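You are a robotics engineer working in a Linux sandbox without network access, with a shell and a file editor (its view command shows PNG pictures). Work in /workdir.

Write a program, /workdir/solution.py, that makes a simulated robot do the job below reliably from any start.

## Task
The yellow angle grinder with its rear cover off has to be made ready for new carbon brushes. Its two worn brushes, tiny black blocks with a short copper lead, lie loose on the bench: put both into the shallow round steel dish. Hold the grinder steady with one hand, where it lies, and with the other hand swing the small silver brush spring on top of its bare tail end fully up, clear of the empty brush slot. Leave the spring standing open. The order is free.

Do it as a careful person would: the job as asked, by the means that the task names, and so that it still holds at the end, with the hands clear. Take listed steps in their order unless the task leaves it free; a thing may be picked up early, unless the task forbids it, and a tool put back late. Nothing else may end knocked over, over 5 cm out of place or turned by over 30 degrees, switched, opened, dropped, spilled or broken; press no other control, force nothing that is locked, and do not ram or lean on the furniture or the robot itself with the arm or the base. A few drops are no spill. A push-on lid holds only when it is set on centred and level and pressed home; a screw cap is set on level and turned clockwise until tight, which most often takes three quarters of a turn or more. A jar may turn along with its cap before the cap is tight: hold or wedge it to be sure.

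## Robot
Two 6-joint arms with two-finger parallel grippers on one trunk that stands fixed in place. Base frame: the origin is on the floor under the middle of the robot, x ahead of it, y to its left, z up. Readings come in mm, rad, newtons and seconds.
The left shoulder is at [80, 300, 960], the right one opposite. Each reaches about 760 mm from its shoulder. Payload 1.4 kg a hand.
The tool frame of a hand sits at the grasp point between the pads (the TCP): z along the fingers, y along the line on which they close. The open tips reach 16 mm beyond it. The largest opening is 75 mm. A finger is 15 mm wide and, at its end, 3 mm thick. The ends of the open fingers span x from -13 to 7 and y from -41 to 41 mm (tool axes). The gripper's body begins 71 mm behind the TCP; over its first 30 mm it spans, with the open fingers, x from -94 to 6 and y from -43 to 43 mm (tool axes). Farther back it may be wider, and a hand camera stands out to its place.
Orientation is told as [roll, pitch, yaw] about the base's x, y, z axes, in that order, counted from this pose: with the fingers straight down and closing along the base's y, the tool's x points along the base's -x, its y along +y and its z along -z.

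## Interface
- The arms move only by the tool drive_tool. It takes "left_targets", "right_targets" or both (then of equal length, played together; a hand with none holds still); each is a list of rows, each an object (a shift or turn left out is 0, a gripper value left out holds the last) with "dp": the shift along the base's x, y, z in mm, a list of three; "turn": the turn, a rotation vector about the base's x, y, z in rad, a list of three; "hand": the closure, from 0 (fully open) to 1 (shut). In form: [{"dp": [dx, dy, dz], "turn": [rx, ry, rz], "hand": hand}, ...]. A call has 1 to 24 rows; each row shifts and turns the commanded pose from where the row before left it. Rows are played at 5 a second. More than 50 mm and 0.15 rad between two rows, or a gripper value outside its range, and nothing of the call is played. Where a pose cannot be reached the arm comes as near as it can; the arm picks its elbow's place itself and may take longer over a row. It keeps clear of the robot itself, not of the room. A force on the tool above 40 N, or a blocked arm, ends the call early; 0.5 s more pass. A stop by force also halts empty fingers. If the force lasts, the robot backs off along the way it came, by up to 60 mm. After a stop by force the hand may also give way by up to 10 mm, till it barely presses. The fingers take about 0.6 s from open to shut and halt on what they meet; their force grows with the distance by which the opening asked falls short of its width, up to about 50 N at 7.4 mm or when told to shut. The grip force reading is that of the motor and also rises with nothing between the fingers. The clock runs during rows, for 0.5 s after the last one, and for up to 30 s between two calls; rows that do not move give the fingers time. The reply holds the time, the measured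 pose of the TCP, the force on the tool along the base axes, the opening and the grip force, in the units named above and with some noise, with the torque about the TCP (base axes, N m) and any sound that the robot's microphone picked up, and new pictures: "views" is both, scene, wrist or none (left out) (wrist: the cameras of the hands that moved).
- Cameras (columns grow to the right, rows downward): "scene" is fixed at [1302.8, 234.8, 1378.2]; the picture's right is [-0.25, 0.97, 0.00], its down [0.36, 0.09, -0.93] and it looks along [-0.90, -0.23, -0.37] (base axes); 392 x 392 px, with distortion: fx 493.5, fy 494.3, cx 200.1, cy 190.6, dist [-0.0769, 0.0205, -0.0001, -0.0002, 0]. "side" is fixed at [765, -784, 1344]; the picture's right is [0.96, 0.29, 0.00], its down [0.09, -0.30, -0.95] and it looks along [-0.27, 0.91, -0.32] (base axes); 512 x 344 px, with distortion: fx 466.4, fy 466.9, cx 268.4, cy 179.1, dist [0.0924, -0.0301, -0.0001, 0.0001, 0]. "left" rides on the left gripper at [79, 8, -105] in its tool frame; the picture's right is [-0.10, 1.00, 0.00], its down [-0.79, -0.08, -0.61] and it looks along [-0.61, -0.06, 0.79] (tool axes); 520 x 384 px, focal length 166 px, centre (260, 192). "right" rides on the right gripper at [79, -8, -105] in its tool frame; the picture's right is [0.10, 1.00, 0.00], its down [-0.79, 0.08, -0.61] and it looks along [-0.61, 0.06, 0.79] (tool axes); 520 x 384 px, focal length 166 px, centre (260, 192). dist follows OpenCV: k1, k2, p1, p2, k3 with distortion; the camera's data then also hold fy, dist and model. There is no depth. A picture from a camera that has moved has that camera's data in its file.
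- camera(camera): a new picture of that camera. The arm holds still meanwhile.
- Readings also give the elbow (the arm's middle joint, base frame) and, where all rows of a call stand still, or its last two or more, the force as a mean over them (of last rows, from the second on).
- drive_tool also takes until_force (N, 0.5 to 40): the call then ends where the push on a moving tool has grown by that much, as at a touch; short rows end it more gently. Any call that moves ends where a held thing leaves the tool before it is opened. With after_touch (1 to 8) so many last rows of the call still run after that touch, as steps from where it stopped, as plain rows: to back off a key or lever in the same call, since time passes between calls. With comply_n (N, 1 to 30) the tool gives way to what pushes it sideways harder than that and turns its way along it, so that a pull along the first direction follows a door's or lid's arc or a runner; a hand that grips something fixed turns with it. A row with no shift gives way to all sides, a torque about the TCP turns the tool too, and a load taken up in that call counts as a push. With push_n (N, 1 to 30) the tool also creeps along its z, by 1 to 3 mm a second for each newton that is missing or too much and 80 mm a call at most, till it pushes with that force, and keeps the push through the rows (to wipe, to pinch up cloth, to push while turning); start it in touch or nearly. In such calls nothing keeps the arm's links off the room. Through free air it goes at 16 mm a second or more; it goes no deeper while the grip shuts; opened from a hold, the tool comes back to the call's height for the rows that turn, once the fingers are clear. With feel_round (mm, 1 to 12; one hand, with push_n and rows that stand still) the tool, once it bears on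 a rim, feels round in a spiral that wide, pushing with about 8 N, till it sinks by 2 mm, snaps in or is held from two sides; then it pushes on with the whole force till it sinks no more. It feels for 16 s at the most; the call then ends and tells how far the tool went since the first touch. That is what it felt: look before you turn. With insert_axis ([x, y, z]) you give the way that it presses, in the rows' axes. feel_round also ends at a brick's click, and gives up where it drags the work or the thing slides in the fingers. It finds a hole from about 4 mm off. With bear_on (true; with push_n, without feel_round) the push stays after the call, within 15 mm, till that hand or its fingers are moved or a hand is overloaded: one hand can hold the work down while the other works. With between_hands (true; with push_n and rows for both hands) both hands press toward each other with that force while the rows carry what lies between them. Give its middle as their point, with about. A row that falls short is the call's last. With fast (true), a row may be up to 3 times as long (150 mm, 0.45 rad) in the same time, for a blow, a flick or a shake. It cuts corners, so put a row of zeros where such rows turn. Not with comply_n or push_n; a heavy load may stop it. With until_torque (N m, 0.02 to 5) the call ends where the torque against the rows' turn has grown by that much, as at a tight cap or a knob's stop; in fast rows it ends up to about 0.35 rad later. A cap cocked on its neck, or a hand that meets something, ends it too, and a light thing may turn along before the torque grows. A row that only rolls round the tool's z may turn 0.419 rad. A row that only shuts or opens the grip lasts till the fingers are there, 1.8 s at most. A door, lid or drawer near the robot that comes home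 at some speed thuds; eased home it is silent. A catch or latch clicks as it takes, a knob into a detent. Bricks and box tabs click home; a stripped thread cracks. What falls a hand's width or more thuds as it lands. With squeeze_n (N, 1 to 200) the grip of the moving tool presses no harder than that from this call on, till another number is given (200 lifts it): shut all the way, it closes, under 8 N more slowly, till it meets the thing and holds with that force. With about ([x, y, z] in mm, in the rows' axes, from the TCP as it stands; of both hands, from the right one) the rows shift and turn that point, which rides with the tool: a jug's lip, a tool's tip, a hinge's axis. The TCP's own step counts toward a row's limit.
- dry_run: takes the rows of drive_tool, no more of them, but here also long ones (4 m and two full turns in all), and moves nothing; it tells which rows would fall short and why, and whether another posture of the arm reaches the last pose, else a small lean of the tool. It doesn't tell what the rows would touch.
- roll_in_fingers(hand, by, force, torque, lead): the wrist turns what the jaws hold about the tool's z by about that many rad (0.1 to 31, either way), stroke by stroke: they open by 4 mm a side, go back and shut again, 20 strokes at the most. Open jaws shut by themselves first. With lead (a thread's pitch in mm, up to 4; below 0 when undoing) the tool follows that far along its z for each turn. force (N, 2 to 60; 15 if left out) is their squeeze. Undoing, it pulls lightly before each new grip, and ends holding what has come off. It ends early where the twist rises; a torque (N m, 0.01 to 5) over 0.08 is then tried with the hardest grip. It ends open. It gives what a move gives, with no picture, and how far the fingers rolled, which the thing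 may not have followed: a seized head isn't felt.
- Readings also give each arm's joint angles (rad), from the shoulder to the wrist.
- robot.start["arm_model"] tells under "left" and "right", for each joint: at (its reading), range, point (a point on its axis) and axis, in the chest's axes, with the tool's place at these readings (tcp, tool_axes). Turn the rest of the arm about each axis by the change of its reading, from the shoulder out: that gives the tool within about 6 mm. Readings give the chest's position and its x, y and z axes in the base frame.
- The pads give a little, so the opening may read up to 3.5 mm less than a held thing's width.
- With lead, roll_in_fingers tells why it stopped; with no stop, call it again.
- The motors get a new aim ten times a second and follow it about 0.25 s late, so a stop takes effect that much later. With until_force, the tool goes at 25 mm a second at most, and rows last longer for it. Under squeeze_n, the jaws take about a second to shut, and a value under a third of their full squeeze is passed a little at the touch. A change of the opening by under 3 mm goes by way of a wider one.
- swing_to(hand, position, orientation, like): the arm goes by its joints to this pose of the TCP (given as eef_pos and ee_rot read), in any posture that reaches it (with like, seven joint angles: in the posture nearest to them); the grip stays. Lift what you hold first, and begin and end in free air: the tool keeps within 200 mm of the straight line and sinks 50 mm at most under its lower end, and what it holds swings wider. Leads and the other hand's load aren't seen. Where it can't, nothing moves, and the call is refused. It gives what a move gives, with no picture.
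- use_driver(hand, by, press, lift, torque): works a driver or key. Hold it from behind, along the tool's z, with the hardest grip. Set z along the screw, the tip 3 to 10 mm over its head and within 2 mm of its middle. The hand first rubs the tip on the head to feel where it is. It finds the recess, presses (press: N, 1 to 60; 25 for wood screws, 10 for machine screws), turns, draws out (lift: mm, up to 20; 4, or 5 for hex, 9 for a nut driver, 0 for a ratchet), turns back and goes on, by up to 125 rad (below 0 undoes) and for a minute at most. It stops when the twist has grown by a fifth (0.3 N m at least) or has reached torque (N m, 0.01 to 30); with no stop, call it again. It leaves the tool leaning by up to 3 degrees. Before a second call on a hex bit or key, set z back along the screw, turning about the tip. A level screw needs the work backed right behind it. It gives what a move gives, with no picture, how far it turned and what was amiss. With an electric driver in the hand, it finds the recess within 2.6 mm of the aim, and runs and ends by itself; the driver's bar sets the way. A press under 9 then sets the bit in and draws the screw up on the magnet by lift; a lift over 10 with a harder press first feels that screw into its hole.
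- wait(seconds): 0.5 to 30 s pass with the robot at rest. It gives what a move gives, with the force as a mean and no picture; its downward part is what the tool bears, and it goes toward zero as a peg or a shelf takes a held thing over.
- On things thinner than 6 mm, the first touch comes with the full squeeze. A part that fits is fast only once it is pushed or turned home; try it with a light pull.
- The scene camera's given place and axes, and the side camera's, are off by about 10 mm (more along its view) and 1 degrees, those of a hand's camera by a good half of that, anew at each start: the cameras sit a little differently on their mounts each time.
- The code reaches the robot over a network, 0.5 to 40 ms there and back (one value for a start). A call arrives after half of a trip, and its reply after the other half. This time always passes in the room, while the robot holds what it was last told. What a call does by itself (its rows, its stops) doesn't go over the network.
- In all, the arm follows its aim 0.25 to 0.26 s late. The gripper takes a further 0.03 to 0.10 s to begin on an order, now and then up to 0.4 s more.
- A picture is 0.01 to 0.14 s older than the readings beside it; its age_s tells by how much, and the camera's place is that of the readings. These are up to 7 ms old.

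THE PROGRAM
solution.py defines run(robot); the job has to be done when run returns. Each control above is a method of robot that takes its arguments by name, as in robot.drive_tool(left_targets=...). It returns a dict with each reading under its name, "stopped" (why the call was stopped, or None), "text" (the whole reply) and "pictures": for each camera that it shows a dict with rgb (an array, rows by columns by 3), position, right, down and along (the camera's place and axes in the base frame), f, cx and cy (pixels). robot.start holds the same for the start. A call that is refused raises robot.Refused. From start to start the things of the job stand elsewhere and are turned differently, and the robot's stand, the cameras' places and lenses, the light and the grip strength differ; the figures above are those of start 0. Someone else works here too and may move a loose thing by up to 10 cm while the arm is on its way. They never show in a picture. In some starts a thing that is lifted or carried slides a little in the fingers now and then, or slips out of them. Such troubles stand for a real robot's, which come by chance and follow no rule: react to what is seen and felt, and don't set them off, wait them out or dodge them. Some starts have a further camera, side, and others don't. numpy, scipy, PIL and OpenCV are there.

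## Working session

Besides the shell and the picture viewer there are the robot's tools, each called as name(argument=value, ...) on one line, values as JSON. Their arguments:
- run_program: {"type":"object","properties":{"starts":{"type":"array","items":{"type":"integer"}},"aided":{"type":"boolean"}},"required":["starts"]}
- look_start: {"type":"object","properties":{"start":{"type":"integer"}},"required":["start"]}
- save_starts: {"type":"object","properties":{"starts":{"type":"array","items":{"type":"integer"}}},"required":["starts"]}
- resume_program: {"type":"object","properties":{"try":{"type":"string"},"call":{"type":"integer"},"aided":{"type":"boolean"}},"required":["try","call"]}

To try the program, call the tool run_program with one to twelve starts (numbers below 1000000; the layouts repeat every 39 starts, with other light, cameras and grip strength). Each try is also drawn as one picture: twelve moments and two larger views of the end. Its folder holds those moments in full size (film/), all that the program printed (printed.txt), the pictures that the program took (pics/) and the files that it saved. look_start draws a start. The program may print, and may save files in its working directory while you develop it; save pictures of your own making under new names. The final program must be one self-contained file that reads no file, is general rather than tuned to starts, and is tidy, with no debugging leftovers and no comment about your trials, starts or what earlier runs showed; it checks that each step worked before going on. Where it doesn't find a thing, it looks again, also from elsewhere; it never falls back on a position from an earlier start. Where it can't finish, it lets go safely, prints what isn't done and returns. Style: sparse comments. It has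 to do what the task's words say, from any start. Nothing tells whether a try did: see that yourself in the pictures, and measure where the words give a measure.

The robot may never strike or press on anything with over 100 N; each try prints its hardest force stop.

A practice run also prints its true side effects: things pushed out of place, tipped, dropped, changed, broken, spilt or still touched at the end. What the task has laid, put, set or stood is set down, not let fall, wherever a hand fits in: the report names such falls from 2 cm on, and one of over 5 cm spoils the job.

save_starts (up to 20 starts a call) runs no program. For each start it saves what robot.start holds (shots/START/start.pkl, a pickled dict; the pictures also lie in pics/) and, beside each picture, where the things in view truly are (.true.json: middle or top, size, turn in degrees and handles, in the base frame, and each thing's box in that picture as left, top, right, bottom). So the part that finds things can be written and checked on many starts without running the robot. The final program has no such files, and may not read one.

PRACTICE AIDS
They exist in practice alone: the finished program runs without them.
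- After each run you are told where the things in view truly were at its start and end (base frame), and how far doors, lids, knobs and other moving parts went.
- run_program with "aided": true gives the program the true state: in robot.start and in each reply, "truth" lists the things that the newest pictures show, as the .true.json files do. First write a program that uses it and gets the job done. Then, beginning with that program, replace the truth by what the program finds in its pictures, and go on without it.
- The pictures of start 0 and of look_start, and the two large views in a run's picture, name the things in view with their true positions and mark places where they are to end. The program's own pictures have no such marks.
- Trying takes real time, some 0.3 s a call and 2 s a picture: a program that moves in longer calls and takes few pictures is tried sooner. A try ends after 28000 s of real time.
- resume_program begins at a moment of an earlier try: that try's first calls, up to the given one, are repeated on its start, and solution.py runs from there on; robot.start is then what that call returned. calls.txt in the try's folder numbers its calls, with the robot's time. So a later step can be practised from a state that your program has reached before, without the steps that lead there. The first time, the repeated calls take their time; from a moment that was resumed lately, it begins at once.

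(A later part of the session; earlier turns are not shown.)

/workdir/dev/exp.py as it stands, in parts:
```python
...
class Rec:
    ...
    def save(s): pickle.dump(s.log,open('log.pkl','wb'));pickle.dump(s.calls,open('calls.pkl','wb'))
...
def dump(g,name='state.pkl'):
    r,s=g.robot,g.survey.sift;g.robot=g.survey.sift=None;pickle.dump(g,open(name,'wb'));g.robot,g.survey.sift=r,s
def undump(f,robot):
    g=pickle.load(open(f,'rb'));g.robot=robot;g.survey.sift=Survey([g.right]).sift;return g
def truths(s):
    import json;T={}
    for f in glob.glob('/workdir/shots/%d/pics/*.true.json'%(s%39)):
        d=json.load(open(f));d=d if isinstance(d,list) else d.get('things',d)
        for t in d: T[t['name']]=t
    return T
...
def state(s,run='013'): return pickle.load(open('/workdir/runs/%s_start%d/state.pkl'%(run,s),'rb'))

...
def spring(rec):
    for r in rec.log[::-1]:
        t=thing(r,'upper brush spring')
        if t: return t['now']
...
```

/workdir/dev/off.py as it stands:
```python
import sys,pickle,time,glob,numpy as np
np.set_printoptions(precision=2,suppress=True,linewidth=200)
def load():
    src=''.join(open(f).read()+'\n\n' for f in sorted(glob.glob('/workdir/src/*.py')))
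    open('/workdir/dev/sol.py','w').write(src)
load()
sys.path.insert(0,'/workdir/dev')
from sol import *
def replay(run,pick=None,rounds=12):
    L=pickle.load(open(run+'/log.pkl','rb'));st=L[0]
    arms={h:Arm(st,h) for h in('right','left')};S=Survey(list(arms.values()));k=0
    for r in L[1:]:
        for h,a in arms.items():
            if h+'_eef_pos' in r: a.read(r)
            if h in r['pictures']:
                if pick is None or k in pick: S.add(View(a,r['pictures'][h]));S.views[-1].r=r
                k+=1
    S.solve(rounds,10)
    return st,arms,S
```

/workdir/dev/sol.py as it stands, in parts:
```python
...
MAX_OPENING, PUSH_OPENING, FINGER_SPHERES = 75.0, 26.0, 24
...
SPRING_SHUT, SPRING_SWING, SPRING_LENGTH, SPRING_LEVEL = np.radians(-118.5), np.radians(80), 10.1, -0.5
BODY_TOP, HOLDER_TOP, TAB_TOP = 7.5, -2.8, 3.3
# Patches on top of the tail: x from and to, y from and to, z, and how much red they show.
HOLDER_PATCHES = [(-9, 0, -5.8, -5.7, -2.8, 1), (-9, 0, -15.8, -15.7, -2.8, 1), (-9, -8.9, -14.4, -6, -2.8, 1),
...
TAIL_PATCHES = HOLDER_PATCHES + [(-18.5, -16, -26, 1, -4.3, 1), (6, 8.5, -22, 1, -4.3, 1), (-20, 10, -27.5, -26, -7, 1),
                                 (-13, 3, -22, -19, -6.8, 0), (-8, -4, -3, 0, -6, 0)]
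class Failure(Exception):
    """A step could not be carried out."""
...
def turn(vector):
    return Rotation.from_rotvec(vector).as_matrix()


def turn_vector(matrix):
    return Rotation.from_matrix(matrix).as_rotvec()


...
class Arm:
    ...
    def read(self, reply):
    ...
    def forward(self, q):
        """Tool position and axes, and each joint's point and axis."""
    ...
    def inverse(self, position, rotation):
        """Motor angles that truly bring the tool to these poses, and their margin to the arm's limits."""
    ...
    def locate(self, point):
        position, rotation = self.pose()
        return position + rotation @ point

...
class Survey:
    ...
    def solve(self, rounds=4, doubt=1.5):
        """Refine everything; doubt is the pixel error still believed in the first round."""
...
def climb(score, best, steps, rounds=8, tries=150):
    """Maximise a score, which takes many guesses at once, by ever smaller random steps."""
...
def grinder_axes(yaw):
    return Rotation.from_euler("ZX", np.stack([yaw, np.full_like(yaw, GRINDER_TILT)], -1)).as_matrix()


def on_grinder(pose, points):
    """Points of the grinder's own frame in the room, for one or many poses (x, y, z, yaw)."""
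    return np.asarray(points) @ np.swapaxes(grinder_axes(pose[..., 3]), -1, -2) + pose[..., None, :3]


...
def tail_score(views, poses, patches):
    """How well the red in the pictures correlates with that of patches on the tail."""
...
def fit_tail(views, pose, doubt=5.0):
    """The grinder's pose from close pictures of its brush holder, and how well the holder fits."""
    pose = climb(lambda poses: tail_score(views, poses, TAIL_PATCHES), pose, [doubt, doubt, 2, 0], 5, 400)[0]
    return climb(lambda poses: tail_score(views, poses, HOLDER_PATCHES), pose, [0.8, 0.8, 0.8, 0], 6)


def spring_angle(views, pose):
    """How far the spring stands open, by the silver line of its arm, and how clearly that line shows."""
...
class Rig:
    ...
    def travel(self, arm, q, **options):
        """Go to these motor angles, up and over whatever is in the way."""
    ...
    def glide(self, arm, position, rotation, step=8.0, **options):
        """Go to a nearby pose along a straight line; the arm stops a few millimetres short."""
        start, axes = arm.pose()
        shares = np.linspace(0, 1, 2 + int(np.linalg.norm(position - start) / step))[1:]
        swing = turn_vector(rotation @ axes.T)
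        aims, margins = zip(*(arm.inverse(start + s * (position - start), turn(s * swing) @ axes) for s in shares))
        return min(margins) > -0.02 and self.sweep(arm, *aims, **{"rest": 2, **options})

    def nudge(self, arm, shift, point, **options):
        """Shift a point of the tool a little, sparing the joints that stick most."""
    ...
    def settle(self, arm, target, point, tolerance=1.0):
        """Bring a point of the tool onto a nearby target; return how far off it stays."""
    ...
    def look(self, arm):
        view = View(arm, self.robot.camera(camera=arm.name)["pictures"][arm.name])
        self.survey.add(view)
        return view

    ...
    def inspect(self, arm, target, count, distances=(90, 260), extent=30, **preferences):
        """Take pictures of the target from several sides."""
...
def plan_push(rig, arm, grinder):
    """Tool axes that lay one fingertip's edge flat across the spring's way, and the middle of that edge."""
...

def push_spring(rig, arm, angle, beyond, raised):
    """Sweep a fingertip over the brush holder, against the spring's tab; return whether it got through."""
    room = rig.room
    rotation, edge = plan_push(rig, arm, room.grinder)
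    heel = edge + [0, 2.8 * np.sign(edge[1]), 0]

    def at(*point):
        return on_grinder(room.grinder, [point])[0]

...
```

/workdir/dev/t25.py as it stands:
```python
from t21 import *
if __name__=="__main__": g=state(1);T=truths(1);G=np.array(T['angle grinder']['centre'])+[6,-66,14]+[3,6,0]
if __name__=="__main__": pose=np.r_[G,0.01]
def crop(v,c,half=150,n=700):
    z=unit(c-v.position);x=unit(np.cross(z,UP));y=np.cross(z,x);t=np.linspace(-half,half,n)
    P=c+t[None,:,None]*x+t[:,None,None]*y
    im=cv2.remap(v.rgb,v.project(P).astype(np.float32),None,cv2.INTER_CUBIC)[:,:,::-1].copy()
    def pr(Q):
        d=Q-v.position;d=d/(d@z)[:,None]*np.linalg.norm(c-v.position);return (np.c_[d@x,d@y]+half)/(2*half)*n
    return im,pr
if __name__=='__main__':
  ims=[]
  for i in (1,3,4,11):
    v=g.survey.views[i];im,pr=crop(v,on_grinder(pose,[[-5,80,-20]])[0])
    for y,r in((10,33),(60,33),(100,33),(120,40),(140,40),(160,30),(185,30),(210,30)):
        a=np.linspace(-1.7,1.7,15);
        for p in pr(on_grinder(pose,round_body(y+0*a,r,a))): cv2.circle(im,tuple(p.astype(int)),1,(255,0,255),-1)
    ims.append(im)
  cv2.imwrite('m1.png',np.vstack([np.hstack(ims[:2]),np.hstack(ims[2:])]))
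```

View /workdir/dev/m1.png

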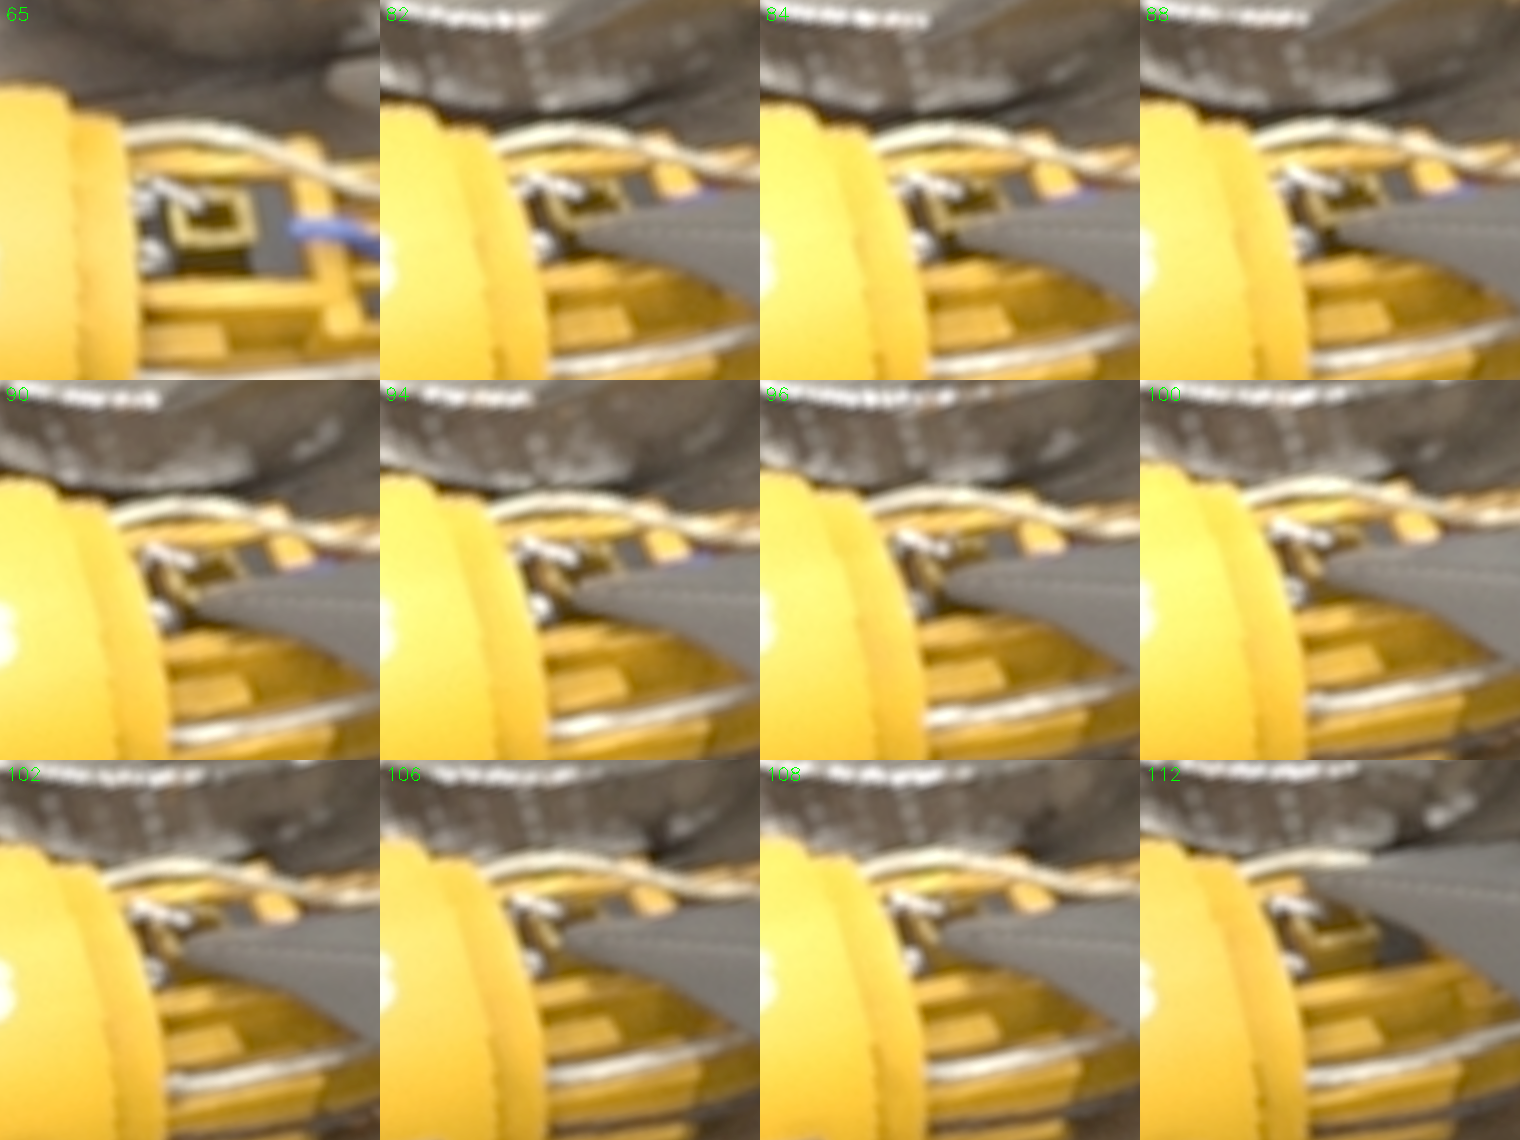

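```bash
cd /workdir && python - <<'E'
s=open('src/e_job.py').read()
i=s.index('def push_spring')
s=s[:i]+'''def push_spring(rig, arm, angle, height, beyond):
    """Sweep a fingertip over the brush holder at this height, against the spring's tab."""
    room = rig.room
    rotation, edge = plan_push(rig, arm, room.grinder)

    def at(*point):
        return on_grinder(room.grinder, [point])[0]

    def approach(*point, **options):
        rig.glide(arm, at(*point) - rotation @ edge, rotation, **options)

    rig.travel(arm, arm.inverse(at(-10, -24, 22) - rotation @ edge, rotation)[0], opening=PUSH_OPENING)
    view = rig.look(arm)
    old = room.grinder
    room.grinder, fit = climb(lambda poses: tail_score([view], poses, TAIL_PATCHES), room.grinder, [2, 2, 0, 0], 7, 200)
    print("sight", room.grinder - old, fit)

    level = height + FINGERTIP_THICKNESS * abs(rotation[2, 1])
    start, end = SPRING_LENGTH * np.cos(SPRING_SHUT + angle) - 4.5, PUSH_END + beyond
    approach(start, -10, 14)
    approach(start, -10, level + 1, step=4)
    print("start", level, rig.settle(arm, at(start, -10, level), edge))
    farthest, stalled = -np.inf, 0
    for _ in range(60):
        x, y, z = (arm.locate(edge) - room.grinder[:3]) @ grinder_axes(room.grinder[3])
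        print('%.1f,%.1f,%.1f:%s' % (x, y, z, TRUTH()), end=' ')
        if x > end or stalled > 3:
            break
        ahead = 0 if abs(z - level) > 1.2 else min(2, end + 1 - x)
        farthest, stalled = (x, 0) if x > farthest + 0.4 else (farthest, stalled + (ahead > 0))
        rig.nudge(arm, at(x + ahead, np.interp(x, [0, 6], [-9.7, -8.5]), level) - arm.locate(edge), edge)
    approach(x - 1, y, 30)


def watch_spring(rig, arm):
    """Place the grinder by close looks at its tail; return the spring's angle."""
    room = rig.room
    for doubt in (4, 8, 12):
        views = rig.inspect(arm, on_grinder(room.grinder, [[-4, -8, 0]])[0], 3, (60, 200), 25, bias=np.array([0, -0.4, 0.3]))
        pose, fit = fit_tail(views, room.grinder, doubt) if len(views) > 1 else (None, 0)
        print("watch", pose - room.grinder, fit, spring_angle(views, pose), TRUTH())
        if fit > 0.7:
            room.grinder = pose
            return spring_angle(views, pose)[0]
    raise Failure("the brush holder is not to be seen")


def open_spring(rig, arm, angle):
    """Push from high up first, since a finger too low would catch on the holder."""
    height, beyond = 1.2, 0.0
    for _ in range(8):
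        if angle > SPRING_OPEN:
            return
        push_spring(rig, arm, angle if angle > 0.3 else 0, height, beyond)
        before, angle = angle, watch_spring(rig, arm)
        if angle - before < 0.3:
            height -= 1.2
        elif angle < SPRING_OPEN:
            height, beyond = height - 0.6, beyond + 1
    raise Failure("the spring does not stand open")
'''
open('src/e_job.py','w').write(s)
s=open('src/a_core.py').read()
s=s.replace("BODY_TOP, HOLDER_TOP, TAB_TOP = 7.5, -2.8, 3.3\n","SPRING_OPEN, PUSH_END, FINGERTIP_THICKNESS = np.radians(74), 6.8, 2.8\n")
open('src/a_core.py','w').write(s)
E
cat > solution.py <<'E'
import sys,os;sys.path.insert(0,'/workdir/dev')
from exp import *
import sol,re
def run(robot):
    rec=Rec(robot)
    def TR():
        rec.camera(camera='right');return spring(rec)
    sol.TRUTH=TR
    s=re.search(r'start(\d+)',os.getcwd()).group(1)
    g=undump('/workdir/runs/020_start%s/state.pkl'%s,rec)
    open_spring(g,g.right,0)
    rec.save();dump(g,'state2.pkl')
E
```

```text
(no output)
```

resume_program(try="020_start13", call=62, aided=true)

```text
start 13: the program ran to its end; ended at 248 s after 133 calls; force stops 0; side effects: grinder is still touched; picture: runs/021_start13/film.png
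truly, at the start (base frame, mm): worn carbon brush middle [709.0, -41.0, 927.0], turned 149.0 degrees; steel parts dish middle [715.0, 80.0, 941.0], turned -90.0 degrees; used carbon brush middle [700.0, -76.0, 927.0], turned -90.0 degrees; angle grinder middle [581.0, 182.0, 959.0], turned 0.0 degrees; worn grinding disc middle [580.0, 298.0, 938.0], turned -90.0 degrees; disc guard middle [590.0, 269.0, 940.0], turned to -0.0 degrees (shut -40.0, open 40.0); rear cover middle [580.0, -241.0, 950.0], turned 1.0 degrees; spindle lock button middle [570.0, 257.0, 1002.0], slid to -0.0 (shut 0.0, open 4.0); solder spool middle [559.0, 442.0, 938.0], turned -90.0 degrees; grinder switch middle [615.0, 171.0, 963.0], slid to -0.0 (shut 0.0, open 12.0); cross-head screwdriver middle [569.0, -63.0, 928.0], turned -66.0 degrees; grinder cord middle [679.0, -331.0, 929.0]; tape lock slider middle [649.0, 434.0, 937.0], slid to 0.0 (shut 0.0, open 6.0); tape hook middle [653.0, 448.0, 937.0], slid to -0.0 (shut 0.0, open 48.0); tape measure middle [685.0, 431.0, 937.0], turned -87.0 degrees; blue lead middle [740.0, 316.0, 921.0], turned -76.0 degrees
truly, at the end (base frame, mm): worn carbon brush middle [709.0, -41.0, 927.0], turned 149.0 degrees; steel parts dish middle [715.0, 80.0, 941.0], turned -90.0 degrees; used carbon brush middle [700.0, -76.0, 927.0], turned -90.0 degrees; angle grinder middle [581.0, 182.0, 959.0], turned 0.0 degrees; upper brush spring middle [593.0, 111.0, 973.0], turned to 80.0 degrees (shut 0.0, open 80.0); worn grinding disc middle [580.0, 297.0, 938.0], turned -90.0 degrees; spindle lock button middle [570.0, 257.0, 1002.0], slid to -0.0 (shut 0.0, open 4.0); disc guard middle [590.0, 268.0, 940.0], turned to 0.0 degrees (shut -40.0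, open 40.0); grinder switch middle [616.0, 171.0, 963.0], slid to -0.0 (shut 0.0, open 12.0); solder spool middle [559.0, 442.0, 938.0], turned -90.0 degrees; tape lock slider middle [649.0, 434.0, 937.0], slid to 0.0 (shut 0.0, open 6.0); solder offcut middle [626.0, -11.0, 921.0], turned -90.0 degrees; tape hook middle [653.0, 448.0, 937.0], slid to -0.0 (shut 0.0, open 48.0); tape measure middle [685.0, 431.0, 937.0], turned -87.0 degrees; blue lead middle [740.0, 316.0, 921.0], turned -76.0 degrees; spare switch middle [745.0, 390.0, 927.0], turned -80.0 degrees
truly, parts that move: disc guard turns from -40 (shut) to 40 (open) degrees: -0 at the start, -0 to -0 on the way, 0 at the end; spindle lock button slides from 0 (shut) to 4 (open) mm: -0 at the start, -0 to -0 on the way, -0 at the end; grinder switch slides from 0 (shut) to 12 (open) mm: -0 at the start, -0 to -0 on the way, -0 at the end; tape lock slider slides from 0 (shut) to 6 (open) mm: 0 at the start, 0 to 0 on the way, 0 at the end; tape hook slides from 0 (shut) to 48 (open) mm: -0 at the start, -0 to -0 on the way, -0 at the end; brush box flap turns from 0 (shut) to 130 (open) degrees: -0 at the start, -0 to -0 on the way, -0 at the end; combination pliers handle turns from 0 (shut) to 32 (open) degrees: 0 at the start, 0 to 0 on the way, 0 at the end; upper brush spring turns from 0 (shut) to 80 (open) degrees: 0 at the start, 0 to 80 on the way, 80 at the end
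push 0.2 0.8000000000000002 1.0 48.745395950546
sight [-0.27 -2.74  0.    0.  ] 0.9070287926117011
start 3.2439670597483365 1.7972793719814728
-9.7,-10.2,1.5:0.0 -9.0,-9.5,3.6:0.0 -9.0,-9.5,3.5:0.0 -7.1,-7.8,5.1:0.0 -7.4,-8.2,3.7:0.0 -6.4,-9.2,3.8:0.0 -6.4,-9.2,3.6:0.0 -4.8,-9.1,4.6:0.0 -4.7,-9.1,4.5:0.2 -4.7,-9.2,4.4:0.3 -3.8,-9.4,4.3:4.2 -2.3,-9.5,4.5:6.5 -2.3,-9.5,4.4:6.7 -2.1,-9.6,4.4:7.1 0.0,-9.8,2.5:30.8 1.3,-11.0,-0.4:34.9 1.4,-10.8,-0.3:35.6 1.5,-10.9,-0.0:35.7 1.4,-10.6,1.5:36.7 1.8,-10.0,3.7:37.4 2.0,-9.9,3.4:37.5 3.7,-8.4,4.5:45.0 3.9,-8.3,4.7:45.1 4.6,-8.3,4.1:51.4 5.9,-8.0,3.5:60.8 6.0,-8.0,3.3:61.1 7.3,-7.3,4.7:64.4 watch [-0.35  2.46  0.49  0.  ] 0.969139358518797 (np.float64(1.117010721276371), np.float32(0.59772086)) 64.8
push 0.2 0.8000000000000002 1.0 48.745395950546
sight [ 0.7  -1.78  0.    0.  ] 0.8891677010742493
start 2.6439670597483365 0.8138418413310938
1.1,-9.6,2.0:65.0 1.9,-8.2,4.1:65.1 2.1,-8.4,4.4:65.1 2.3,-10.1,1.4:65.1 2.3,-10.1,1.5:65.1 4.6,-7.5,5.6:65.1 4.6,-7.4,5.2:65.1 4.5,-7.8,4.5:65.2 3.9,-8.6,2.3:65.2 4.0,-8.7,1.8:65.2 5.2,-8.5,2.2:68.6 5.9,-8.0,1.8:80.0 6.8,-7.7,2.8:80.0 8.6,-7.2,3.9:80.0 watch [-0.48  2.55 -1.17  0.  ] 0.9575956990045779 (np.float64(1.4486232791552935), np.float32(0.48888668)) 80.0
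```

```bash
cd /workdir/dev && cat > t41.py <<'E'
from exp import *
run=sys.argv[1]
L=pickle.load(open(run+'/log.pkl','rb'));C=pickle.load(open(run+'/calls.pkl','rb'));g=pickle.load(open(run+'/state2.pkl','rb'));a=g.right
g0=pickle.load(open(sys.argv[2],'rb'));a=g0.right
P,R=a.forward(a.aim)[:2];aim=a.aim.copy()
def ik(P,R,q):
    for _ in range(6):
        p,r,pts,ax=a.forward(q);J=np.vstack([np.cross(ax,p-pts).T,ax.T*300]);q=q+np.linalg.solve(J,np.r_[P-p,300*turn_vector(R@r.T)])
    return q
for i,(r,c) in enumerate(zip(L,C)):
    if c is None or c[0]!='drive_tool': continue
    q0=a.q.copy();a0=aim.copy()
    for row in c[1]['right_targets']:
        P=P+row['dp'];R=turn(row.get('turn',[0,0,0]))@R;aim=ik(P,R,aim)
    a.read(r)
    if int(sys.argv[3])<=i<=int(sys.argv[4]): print(i,len(c[1]['right_targets']),'daim',np.degrees(aim-a0)[:5],'dq',np.degrees(a.q-q0)[:5],'lag',np.degrees(aim-a.q)[:5],a.force)
E
python t41.py /workdir/runs/021_start13 /workdir/runs/020_start13/state.pkl 4 75
```

```text
4 5 daim [ 1.32  2.41 -2.91  0.59  0.8 ] dq [ 1.34  2.21 -1.89  0.67  0.7 ] lag [ 0.13  1.09 -1.06 -0.01  0.38] [-6.1 -5.3 -1.3]
5 6 daim [ 0.13  0.24  1.77 -2.    0.1 ] dq [ 0.11  0.52  0.26 -1.24  0.2 ] lag [ 0.14  0.8   0.45 -0.77  0.27] [-1.4 -1.3  1.3]
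6 2 daim [ 0.07  0.16  0.98 -1.15  0.12] dq [ 0.04  0.24  0.66 -1.04  0.01] lag [ 0.17  0.72  0.77 -0.88  0.39] [-1.  -0.1  1.9]
7 2 daim [ 0.05  0.12  0.76 -0.77  0.09] dq [ 0.01  0.08  1.32 -1.01  0.02] lag [ 0.21  0.76  0.21 -0.64  0.47] [-2.7 -1.7  1.3]
8 2 daim [ 0.03  0.01 -0.   -0.26  0.01] dq [ 0.07  0.17 -0.04  0.02  0.01] lag [ 0.17  0.6   0.25 -0.91  0.46] [-4.7 -3.5 -0.6]
9 2 daim [-0.03 -0.02 -0.5  -0.03 -0.01] dq [-0.01  0.13 -0.34 -0.3  -0.02] lag [ 0.15  0.45  0.09 -0.64  0.48] [-4.5 -3.5 -1.1]
10 2 daim [-0.04 -0.04 -0.3   0.67 -0.03] dq [ 0.01 -0.02  0.04 -0.06 -0.  ] lag [ 0.1   0.43 -0.26  0.09  0.45] [-2.  -1.7 -0.5]
11 2 daim [-0.04 -0.04 -0.16  0.44 -0.03] dq [ 0.    0.03 -0.04  0.08  0.41] lag [ 0.05  0.37 -0.38  0.45  0.02] [-1.2 -1.7  0.5]
12 2 daim [ 0.03 -0.04 -0.19  0.41 -0.05] dq [ 0.    0.   -0.18  0.79 -0.01] lag [ 0.08  0.32 -0.39  0.07 -0.02] [-4.7 -3.8 -1.9]
13 2 daim [ 0.04 -0.01 -0.15 -0.05 -0.02] dq [ 0.07 -0.01 -0.67  0.18  0.01] lag [ 0.05  0.32  0.12 -0.16 -0.05] [0.5 0.1 0.8]
14 2 daim [-0.    0.03  0.22 -0.07  0.02] dq [-0.   -0.05  0.2  -0.14 -0.  ] lag [ 0.05  0.4   0.14 -0.09 -0.02] [1.5 1.1 0.6]
15 2 daim [-0.    0.02  0.18 -0.14  0.02] dq [-0.02 -0.02  0.69 -0.41 -0.05] lag [ 0.07  0.44 -0.37  0.17  0.04] [1.9 1.4 0.8]
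16 2 daim [-0.02 -0.02 -0.15  0.04 -0.01] dq [-0.01  0.05 -0.08  0.05 -0.  ] lag [ 0.05  0.37 -0.44  0.16  0.04] [-1.5 -1.3 -0.6]
17 2 daim [-0.02 -0.02 -0.18  0.09 -0.01] dq [-0.01 -0.   -0.02 -0.   -0.  ] lag [ 0.04  0.35 -0.6   0.25  0.02] [-2.1 -1.5 -1.5]
19 2 daim [ 0.01 -0.03 -0.18  0.14 -0.02] dq [ 0.01  0.08 -0.48  0.22  0.03] lag [ 0.03  0.24 -0.3   0.18 -0.03] [-3.1 -1.2 -0.7]
21 2 daim [-0.06  0.05  0.5  -0.84  0.06] dq [-0.04 -0.01  0.05 -0.05  0.01] lag [ 0.01  0.3   0.15 -0.61  0.02] [-1.5 -1.5  0.4]
23 2 daim [-0.06  0.05  0.19 -0.53  0.06] dq [-0.02 -0.04  0.33 -1.16  0.01] lag [-0.03  0.38  0.    0.02  0.07] [-1.7 -2.   0.3]
25 2 daim [-0.07  0.01  0.16  0.25  0.02] dq [-0.04 -0.02  0.3  -0.21 -0.01] lag [-0.06  0.41 -0.13  0.48  0.11] [-1.1 -1.8  1.4]
27 2 daim [-0.22  0.03  0.33 -0.6   0.06] dq [-0.02 -0.01  0.05 -0.09  0.45] lag [-0.26  0.46  0.15 -0.03 -0.28] [1.5 1.1 1.4]
29 2 daim [-0.07  0.05  0.22 -0.66  0.06] dq [-0.11  0.02  0.   -0.01 -0.03] lag [-0.22  0.49  0.36 -0.68 -0.18] [-2.6 -0.7 -0.6]
31 2 daim [-0.08  0.05  0.19 -0.5   0.06] dq [-0.13 -0.03  0.23 -0.67 -0.12] lag [-0.17  0.57  0.33 -0.5   0.  ] [-0.6  1.   2.4]
33 2 daim [-0.01  0.02  0.13 -0.07  0.02] dq [-0.    0.02 -0.   -0.03  0.01] lag [-0.18  0.57  0.46 -0.54  0.01] [1.8 1.6 2.8]
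35 2 daim [-0.01  0.02  0.12 -0.06  0.02] dq [ 0.   -0.02  0.08 -0.08  0.  ] lag [-0.2   0.61  0.5  -0.53  0.03] [3.3 2.2 3.9]
37 2 daim [-0.07  0.06  0.28 -0.61  0.07] dq [ 0.01  0.05  0.03 -0.21  0.24] lag [-0.27  0.63  0.75 -0.92 -0.14] [1.2 0.5 2.7]
39 2 daim [-0.06  0.07  0.3  -0.66  0.07] dq [-0.1  -0.14  0.66 -1.1  -0.02] lag [-0.23  0.83  0.38 -0.49 -0.04] [2.3 2.  3.9]
41 2 daim [ 0.01  0.02  0.14 -0.15  0.02] dq [ 0.    0.01  0.   -0.    0.  ] lag [-0.23  0.84  0.52 -0.63 -0.02] [0.9 1.  3.2]
43 2 daim [-0.05  0.07  0.31 -0.7   0.08] dq [-0.01  0.    0.03 -0.07  0.03] lag [-0.27  0.91  0.8  -1.26  0.02] [-0.9  0.   3.6]
45 2 daim [-0.05  0.07  0.32 -0.72  0.08] dq [-0.06 -0.02  1.06 -1.78  0.16] lag [-0.26  1.01  0.06 -0.21 -0.07] [-4.7 -2.9  0.8]
47 2 daim [-0.06  0.04  0.09 -0.48  0.05] dq [-0.13  0.38 -0.18  0.05 -0.04] lag [-0.19  0.67  0.33 -0.74  0.02] [-5.4 -5.  -0.8]
49 2 daim [ 0.03 -0.05 -0.66  0.52 -0.05] dq [ 0.    0.02 -0.04 -0.03 -0.  ] lag [-0.16  0.59 -0.29 -0.19 -0.02] [-8.7 -5.2 -2.2]
51 2 daim [ 0.03 -0.05 -0.35  0.52 -0.05] dq [ 0.02 -0.04  0.06 -0.06  0.02] lag [-0.15  0.58 -0.7   0.4  -0.09] [-4.2 -1.2 -1. ]
53 2 daim [ 0.03 -0.05 -0.32  0.18 -0.04] dq [ 0.04  0.04 -0.5   0.56 -0.03] lag [-0.16  0.5  -0.52  0.03 -0.11] [-3.5 -1.1 -1. ]
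55 2 daim [ 0.04 -0.02 -0.15  0.01 -0.02] dq [ 0.01  0.03 -0.48  0.32  0.02] lag [-0.13  0.45 -0.18 -0.28 -0.15] [-5.5 -3.4 -1.6]
57 2 daim [-0.02  0.08  0.51 -0.79  0.07] dq [ 0.    0.06 -0.03 -0.01 -0.  ] lag [-0.15  0.47  0.36 -1.06 -0.08] [-4.9 -4.3  0.2]
59 2 daim [-0.03  0.07  0.24 -0.74  0.06] dq [-0.07 -0.03  0.5  -1.36 -0.02] lag [-0.11  0.57  0.1  -0.43  0.  ] [0.7 0.9 0.8]
61 2 daim [-0.01  0.02  0.12 -0.06  0.02] dq [-0.01 -0.    0.02 -0.11  0.01] lag [-0.11  0.59  0.2  -0.38  0.01] [1.3 1.  1.6]
63 2 daim [-0.01  0.02  0.14 -0.08  0.02] dq [-0.04  0.    0.35 -0.61 -0.02] lag [-0.09  0.61 -0.01  0.15  0.05] [0.9 0.7 1.7]
65 2 daim [-0.07  0.07  0.33 -0.92  0.08] dq [ 0.07  0.01  0.53 -1.02  0.15] lag [-0.23  0.67 -0.21  0.24 -0.02] [1.6 1.5 1.1]
67 2 daim [-0.07  0.05  0.44 -0.8   0.06] dq [-0.04  0.03 -0.01 -0.02  0.01] lag [-0.26  0.68  0.24 -0.54  0.02] [-2.1 -1.9  1.4]
69 2 daim [-0.07  0.04  0.15 -0.44  0.06] dq [-0.07 -0.04  0.19 -0.72 -0.04] lag [-0.26  0.77  0.2  -0.26  0.12] [-0.8  0.9  1.3]
71 6 daim [ -0.45   4.03 -18.78  19.24  -1.9 ] dq [ -0.46   4.2  -18.14  18.67  -1.44] lag [-0.25  0.59 -0.44  0.31 -0.35] [-5.5 -3.6 -1. ]
72 24 daim [  1.    -8.62  18.25 -22.13 -39.2 ] dq [  0.53  -7.12  17.49 -21.57 -39.22] lag [ 0.22 -0.92  0.32 -0.25 -0.32] [-1.6 -0.6 -0.8]
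73 10 daim [  0.45  -1.32   8.3  -10.06 -17.82] dq [  0.55  -1.28   8.    -9.69 -17.62] lag [ 0.12 -0.95  0.61 -0.62 -0.52] [7.6 3.4 0.2]
74 6 daim [-0.    4.58  0.    0.   -0.  ] dq [ 0.09  2.99  0.42 -0.47 -0.18] lag [ 0.04  0.64  0.19 -0.15 -0.34] [0.7 0.7 0.5]
```

```bash
cd /workdir && sed -i 's/height, beyond = 1.2, 0.0/height, beyond = 0.8, 0.0/' src/e_job.py && sed -i 's/np.radians(74), 6.8, 2.8/np.radians(74), 7.3, 2.8/' src/a_core.py && cd dev && cat t21.py t37.py && python t37.py; python - <<'E'
from exp import *
for s in range(39):
    T=truths(s)
    if not T: print(s,'none');continue
    o=[]
    for n in('worn carbon brush','used carbon brush','steel parts dish','angle grinder'):
        t=T.get(n)
        if t is None: o.append('?');continue
        c=np.array(t['centre']);o.append('%d,%d y%d t%d r%d l%d'%(c[0],c[1],t['yaw'],t['tilt'],np.hypot(c[0]-60,c[1]+300),np.hypot(c[0]-60,c[1]-300)))
    print(s,' | '.join(o))
E
```

```text
from exp import *
def stack(views,images,area,h):
    V=[];W=[]
    for v,im in zip(views,images):
        val,seen=v.on_plane(im,area,h);dz=v.position[2]-h;D=np.hypot(area.distance(v.position),dz)
        V.append(val);W.append(seen*(dz/D)*(200/D)**2)
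    return np.array(V),np.array(W,np.float32)
def wmed(V,W,q=.5):
    o=V.argsort(0);c=np.take_along_axis(W,o,0).cumsum(0);k=(c<q*c[-1]).sum(0)
    return np.take_along_axis(np.take_along_axis(V,o,0),k[None].clip(0,len(V)-1),0)[0]
if __name__=='__main__':
  out=[]
  for s in SETS[:4]:
    g=state(s);T=truths(s);G=T['angle grinder']['centre'];A=Area((G[0]-60,G[1]-480),(G[0]+260,G[1]+20),1);W=g.survey.views
    t=time.time()
    V,w=stack(W,[v.light for v in W],A,g.bench+2);m=wmed(V-np.array([A.blur(x,10) for x in V]),w)
    warm=[np.log(np.maximum(v.rgb.astype(np.float32)@np.float32([.8,.8,-.9]),0)+15) for v in W]
    best=-9
    for h in range(2,17,2):
        V,w=stack(W,warm,A,g.bench+h);best=np.maximum(best,wmed(np.array([A.blur(x,1.2)-A.blur(x,7) for x in V]),w,.4))
    print(time.time()-t)
    im=np.hstack([(128+m*250).clip(0,255)[::-1,::-1],(best*300).clip(0,255)[::-1,::-1]]).astype(np.uint8);im=cv2.cvtColor(im,cv2.COLOR_GRAY2BGR)
    for n in('used','worn'):
        c=T[n+' carbon brush']['centre']
        for o in(0,501):cv2.circle(im,(int(G[1]+20-c[1])+o,int(G[0]+260-c[0])),20,(0,255,0))
    out.append(im)
  cv2.imwrite('m1.png',np.vstack(out))
from t25 import crop
from exp import *
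rows=[]
for s in(1,10,13,6):
    g=state(s,'014');T=truths(s);off=g.room.dish-T['steel parts dish']['centre'];off[2]=g.bench-920;row=[]
    for n in('worn','used'):
        c=T[n+' carbon brush']['centre']+off
        for v in g.close[n]:
            im=crop(v,c,18,260)[0];im=(255*(im/255)**.7).astype(np.uint8);cv2.putText(im,str((v.position-c).round()),(3,14),0,.5,(255,255,0),1);row.append(im)
    rows.append(np.hstack(row))
cv2.imwrite('m1.png',np.vstack(rows))
0 617,-169 y168 t0 r572 l728 | 650,-126 y-90 t90 r615 l727 | 701,9 y-1 t0 r711 l703 | 531,132 y0 t99 r639 l500
1 660,-75 y63 t0 r640 l707 | 650,-126 y-90 t90 r615 l727 | 665,30 y-90 t0 r689 l662 | 531,132 y0 t99 r639 l500
2 628,-69 y-61 t0 r613 l677 | 650,-126 y-90 t90 r615 l727 | 677,51 y-3 t0 r709 l665 | 531,132 y0 t99 r639 l500
3 578,-139 y78 t0 r542 l679 | 550,-126 y-90 t90 r519 l649 | 573,33 y-172 t0 r611 l578 | 431,132 y0 t99 r569 l407
4 611,-174 y20 t0 r565 l726 | 650,-126 y-90 t90 r615 l727 | 665,30 y-90 t0 r689 l662 | 531,132 y0 t99 r639 l500
5 603,-135 y107 t0 r567 l695 | 650,-126 y-90 t90 r615 l727 | 672,-3 y89 t0 r680 l682 | 531,132 y0 t99 r639 l500
6 657,-236 y-79 t0 r600 l802 | 650,-176 y-90 t90 r602 l758 | 674,-2 y-94 t0 r682 l684 | 531,82 y0 t99 r606 l519
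7 597,-132 y-174 t0 r562 l689 | 650,-176 y-90 t90 r602 l758 | 676,-21 y89 t0 r676 l694 | 531,82 y0 t99 r606 l519
8 641,-166 y20 t0 r596 l744 | 650,-126 y-90 t90 r615 l727 | 673,35 y91 t0 r698 l667 | 531,132 y0 t99 r639 l500
9 651,-185 y40 t0 r602 l764 | 650,-226 y-90 t90 r594 l790 | 665,-70 y-90 t0 r647 l709 | 531,32 y0 t99 r576 l541
10 546,-50 y-85 t0 r546 l598 | 500,-76 y-90 t90 r493 l578 | 534,73 y91 t0 r603 l525 | 381,182 y0 t99 r579 l342
11 665,-93 y14 t0 r639 l721 | 650,-126 y-90 t90 r615 l727 | 665,30 y-90 t0 r689 l662 | 531,132 y0 t99 r639 l500
12 530,-139 y105 t23 r496 l643 | 500,-76 y-90 t90 r493 l578 | 541,90 y97 t0 r619 l524 | 381,182 y0 t99 r579 l342
13 709,-41 y149 t0 r698 l733 | 700,-76 y-90 t90 r678 l742 | 715,80 y-90 t0 r757 l690 | 581,182 y0 t99 r709 l534
14 787,-50 y13 t0 r768 l806 | 700,-76 y-90 t90 r678 l742 | 720,68 y4 t0 r755 l699 | 581,182 y0 t99 r709 l534
15 709,-107 y108 t0 r677 l766 | 650,-126 y-90 t90 r615 l727 | 681,33 y-172 t0 r704 l675 | 531,132 y0 t99 r639 l500
16 633,-162 y-135 t0 r589 l736 | 650,-126 y-90 t90 r615 l727 | 678,50 y178 t0 r710 l666 | 531,132 y0 t99 r639 l500
17 609,-133 y66 t0 r573 l699 | 650,-126 y-90 t90 r615 l727 | 665,30 y-90 t0 r689 l662 | 531,132 y0 t99 r639 l500
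18 606,-124 y-56 t0 r573 l691 | 650,-126 y-90 t90 r615 l727 | 678,31 y101 t0 r701 l674 | 531,132 y0 t99 r639 l500
19 602,-179 y-84 t0 r555 l723 | 650,-126 y-90 t90 r615 l727 | 670,-12 y0 t0 r674 l685 | 531,132 y0 t99 r639 l500
20 642,-184 y84 t0 r593 l756 | 650,-126 y-90 t90 r615 l727 | 674,49 y7 t0 r706 l663 | 531,132 y0 t99 r639 l500
21 790,-69 y-113 t0 r765 l817 | 700,-126 y-90 t90 r663 l768 | 715,30 y-90 t0 r733 l708 | 581,132 y0 t99 r676 l547
22 669,-174 y31 t0 r621 l771 | 650,-126 y-90 t90 r615 l727 | 665,54 y-94 t0 r700 l653 | 531,132 y0 t99 r639 l500
23 623,-163 y-175 t0 r579 l728 | 650,-126 y-90 t90 r615 l727 | 686,34 y4 t0 r709 l680 | 531,132 y0 t99 r639 l500
24 605,-171 y89 t0 r560 l720 | 650,-126 y-90 t90 r615 l727 | 668,-11 y-86 t0 r673 l682 | 531,132 y0 t99 r639 l500
25 668,-164 y-122 t0 r623 l764 | 650,-126 y-90 t90 r615 l727 | 670,61 y180 t0 r708 l655 | 531,132 y0 t99 r639 l500
26 649,-204 y34 t0 r596 l775 | 650,-226 y-90 t90 r594 l790 | 665,-70 y-90 t0 r647 l709 | 531,32 y0 t99 r576 l541
27 637,-198 y-34 t0 r585 l762 | 650,-126 y-90 t90 r615 l727 | 673,46 y174 t0 r703 l663 | 531,132 y0 t99 r639 l500
28 695,-132 y126 t0 r656 l768 | 650,-176 y-90 t90 r602 l758 | 665,-20 y-90 t0 r666 l684 | 531,82 y0 t99 r606 l519
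29 727,-88 y-156 t0 r699 l771 | 650,-126 y-90 t90 r615 l727 | 683,46 y-8 t0 r712 l672 | 531,132 y0 t99 r639 l500
30 676,-173 y45 t0 r628 l776 | 650,-226 y-90 t90 r594 l790 | 665,-70 y-90 t0 r647 l709 | 531,32 y0 t99 r576 l541
31 598,-202 y-25 t0 r546 l735 | 650,-126 y-90 t90 r615 l727 | 677,32 y88 t0 r700 l672 | 531,132 y0 t99 r639 l500
32 683,-195 y-19 t0 r631 l795 | 650,-176 y-90 t90 r602 l758 | 665,-20 y-90 t0 r666 l684 | 531,82 y0 t99 r606 l519
33 687,-147 y-93 t0 r645 l770 | 650,-126 y-90 t90 r615 l727 | 665,30 y-90 t0 r689 l662 | 531,132 y0 t99 r639 l500
34 723,-206 y-64 t0 r669 l834 | 650,-226 y-90 t90 r594 l790 | 669,-60 y-178 t0 r654 l707 | 531,32 y0 t99 r576 l541
35 609,-118 y-129 t0 r578 l690 | 650,-126 y-90 t90 r615 l727 | 678,42 y-166 t0 r706 l669 | 531,132 y0 t99 r639 l500
36 648,-143 y155 t0 r608 l736 | 650,-176 y-90 t90 r602 l758 | 685,-11 y-78 t0 r688 l698 | 531,82 y0 t99 r606 l519
37 632,-208 y-138 t0 r579 l765 | 650,-126 y-90 t90 r615 l727 | 692,45 y-96 t0 r720 l681 | 531,132 y0 t99 r639 l500
38 736,-42 y112 t0 r723 l757 | 650,-126 y-90 t90 r615 l727 | 675,55 y180 t0 r710 l662 | 531,132 y0 t99 r639 l500
```

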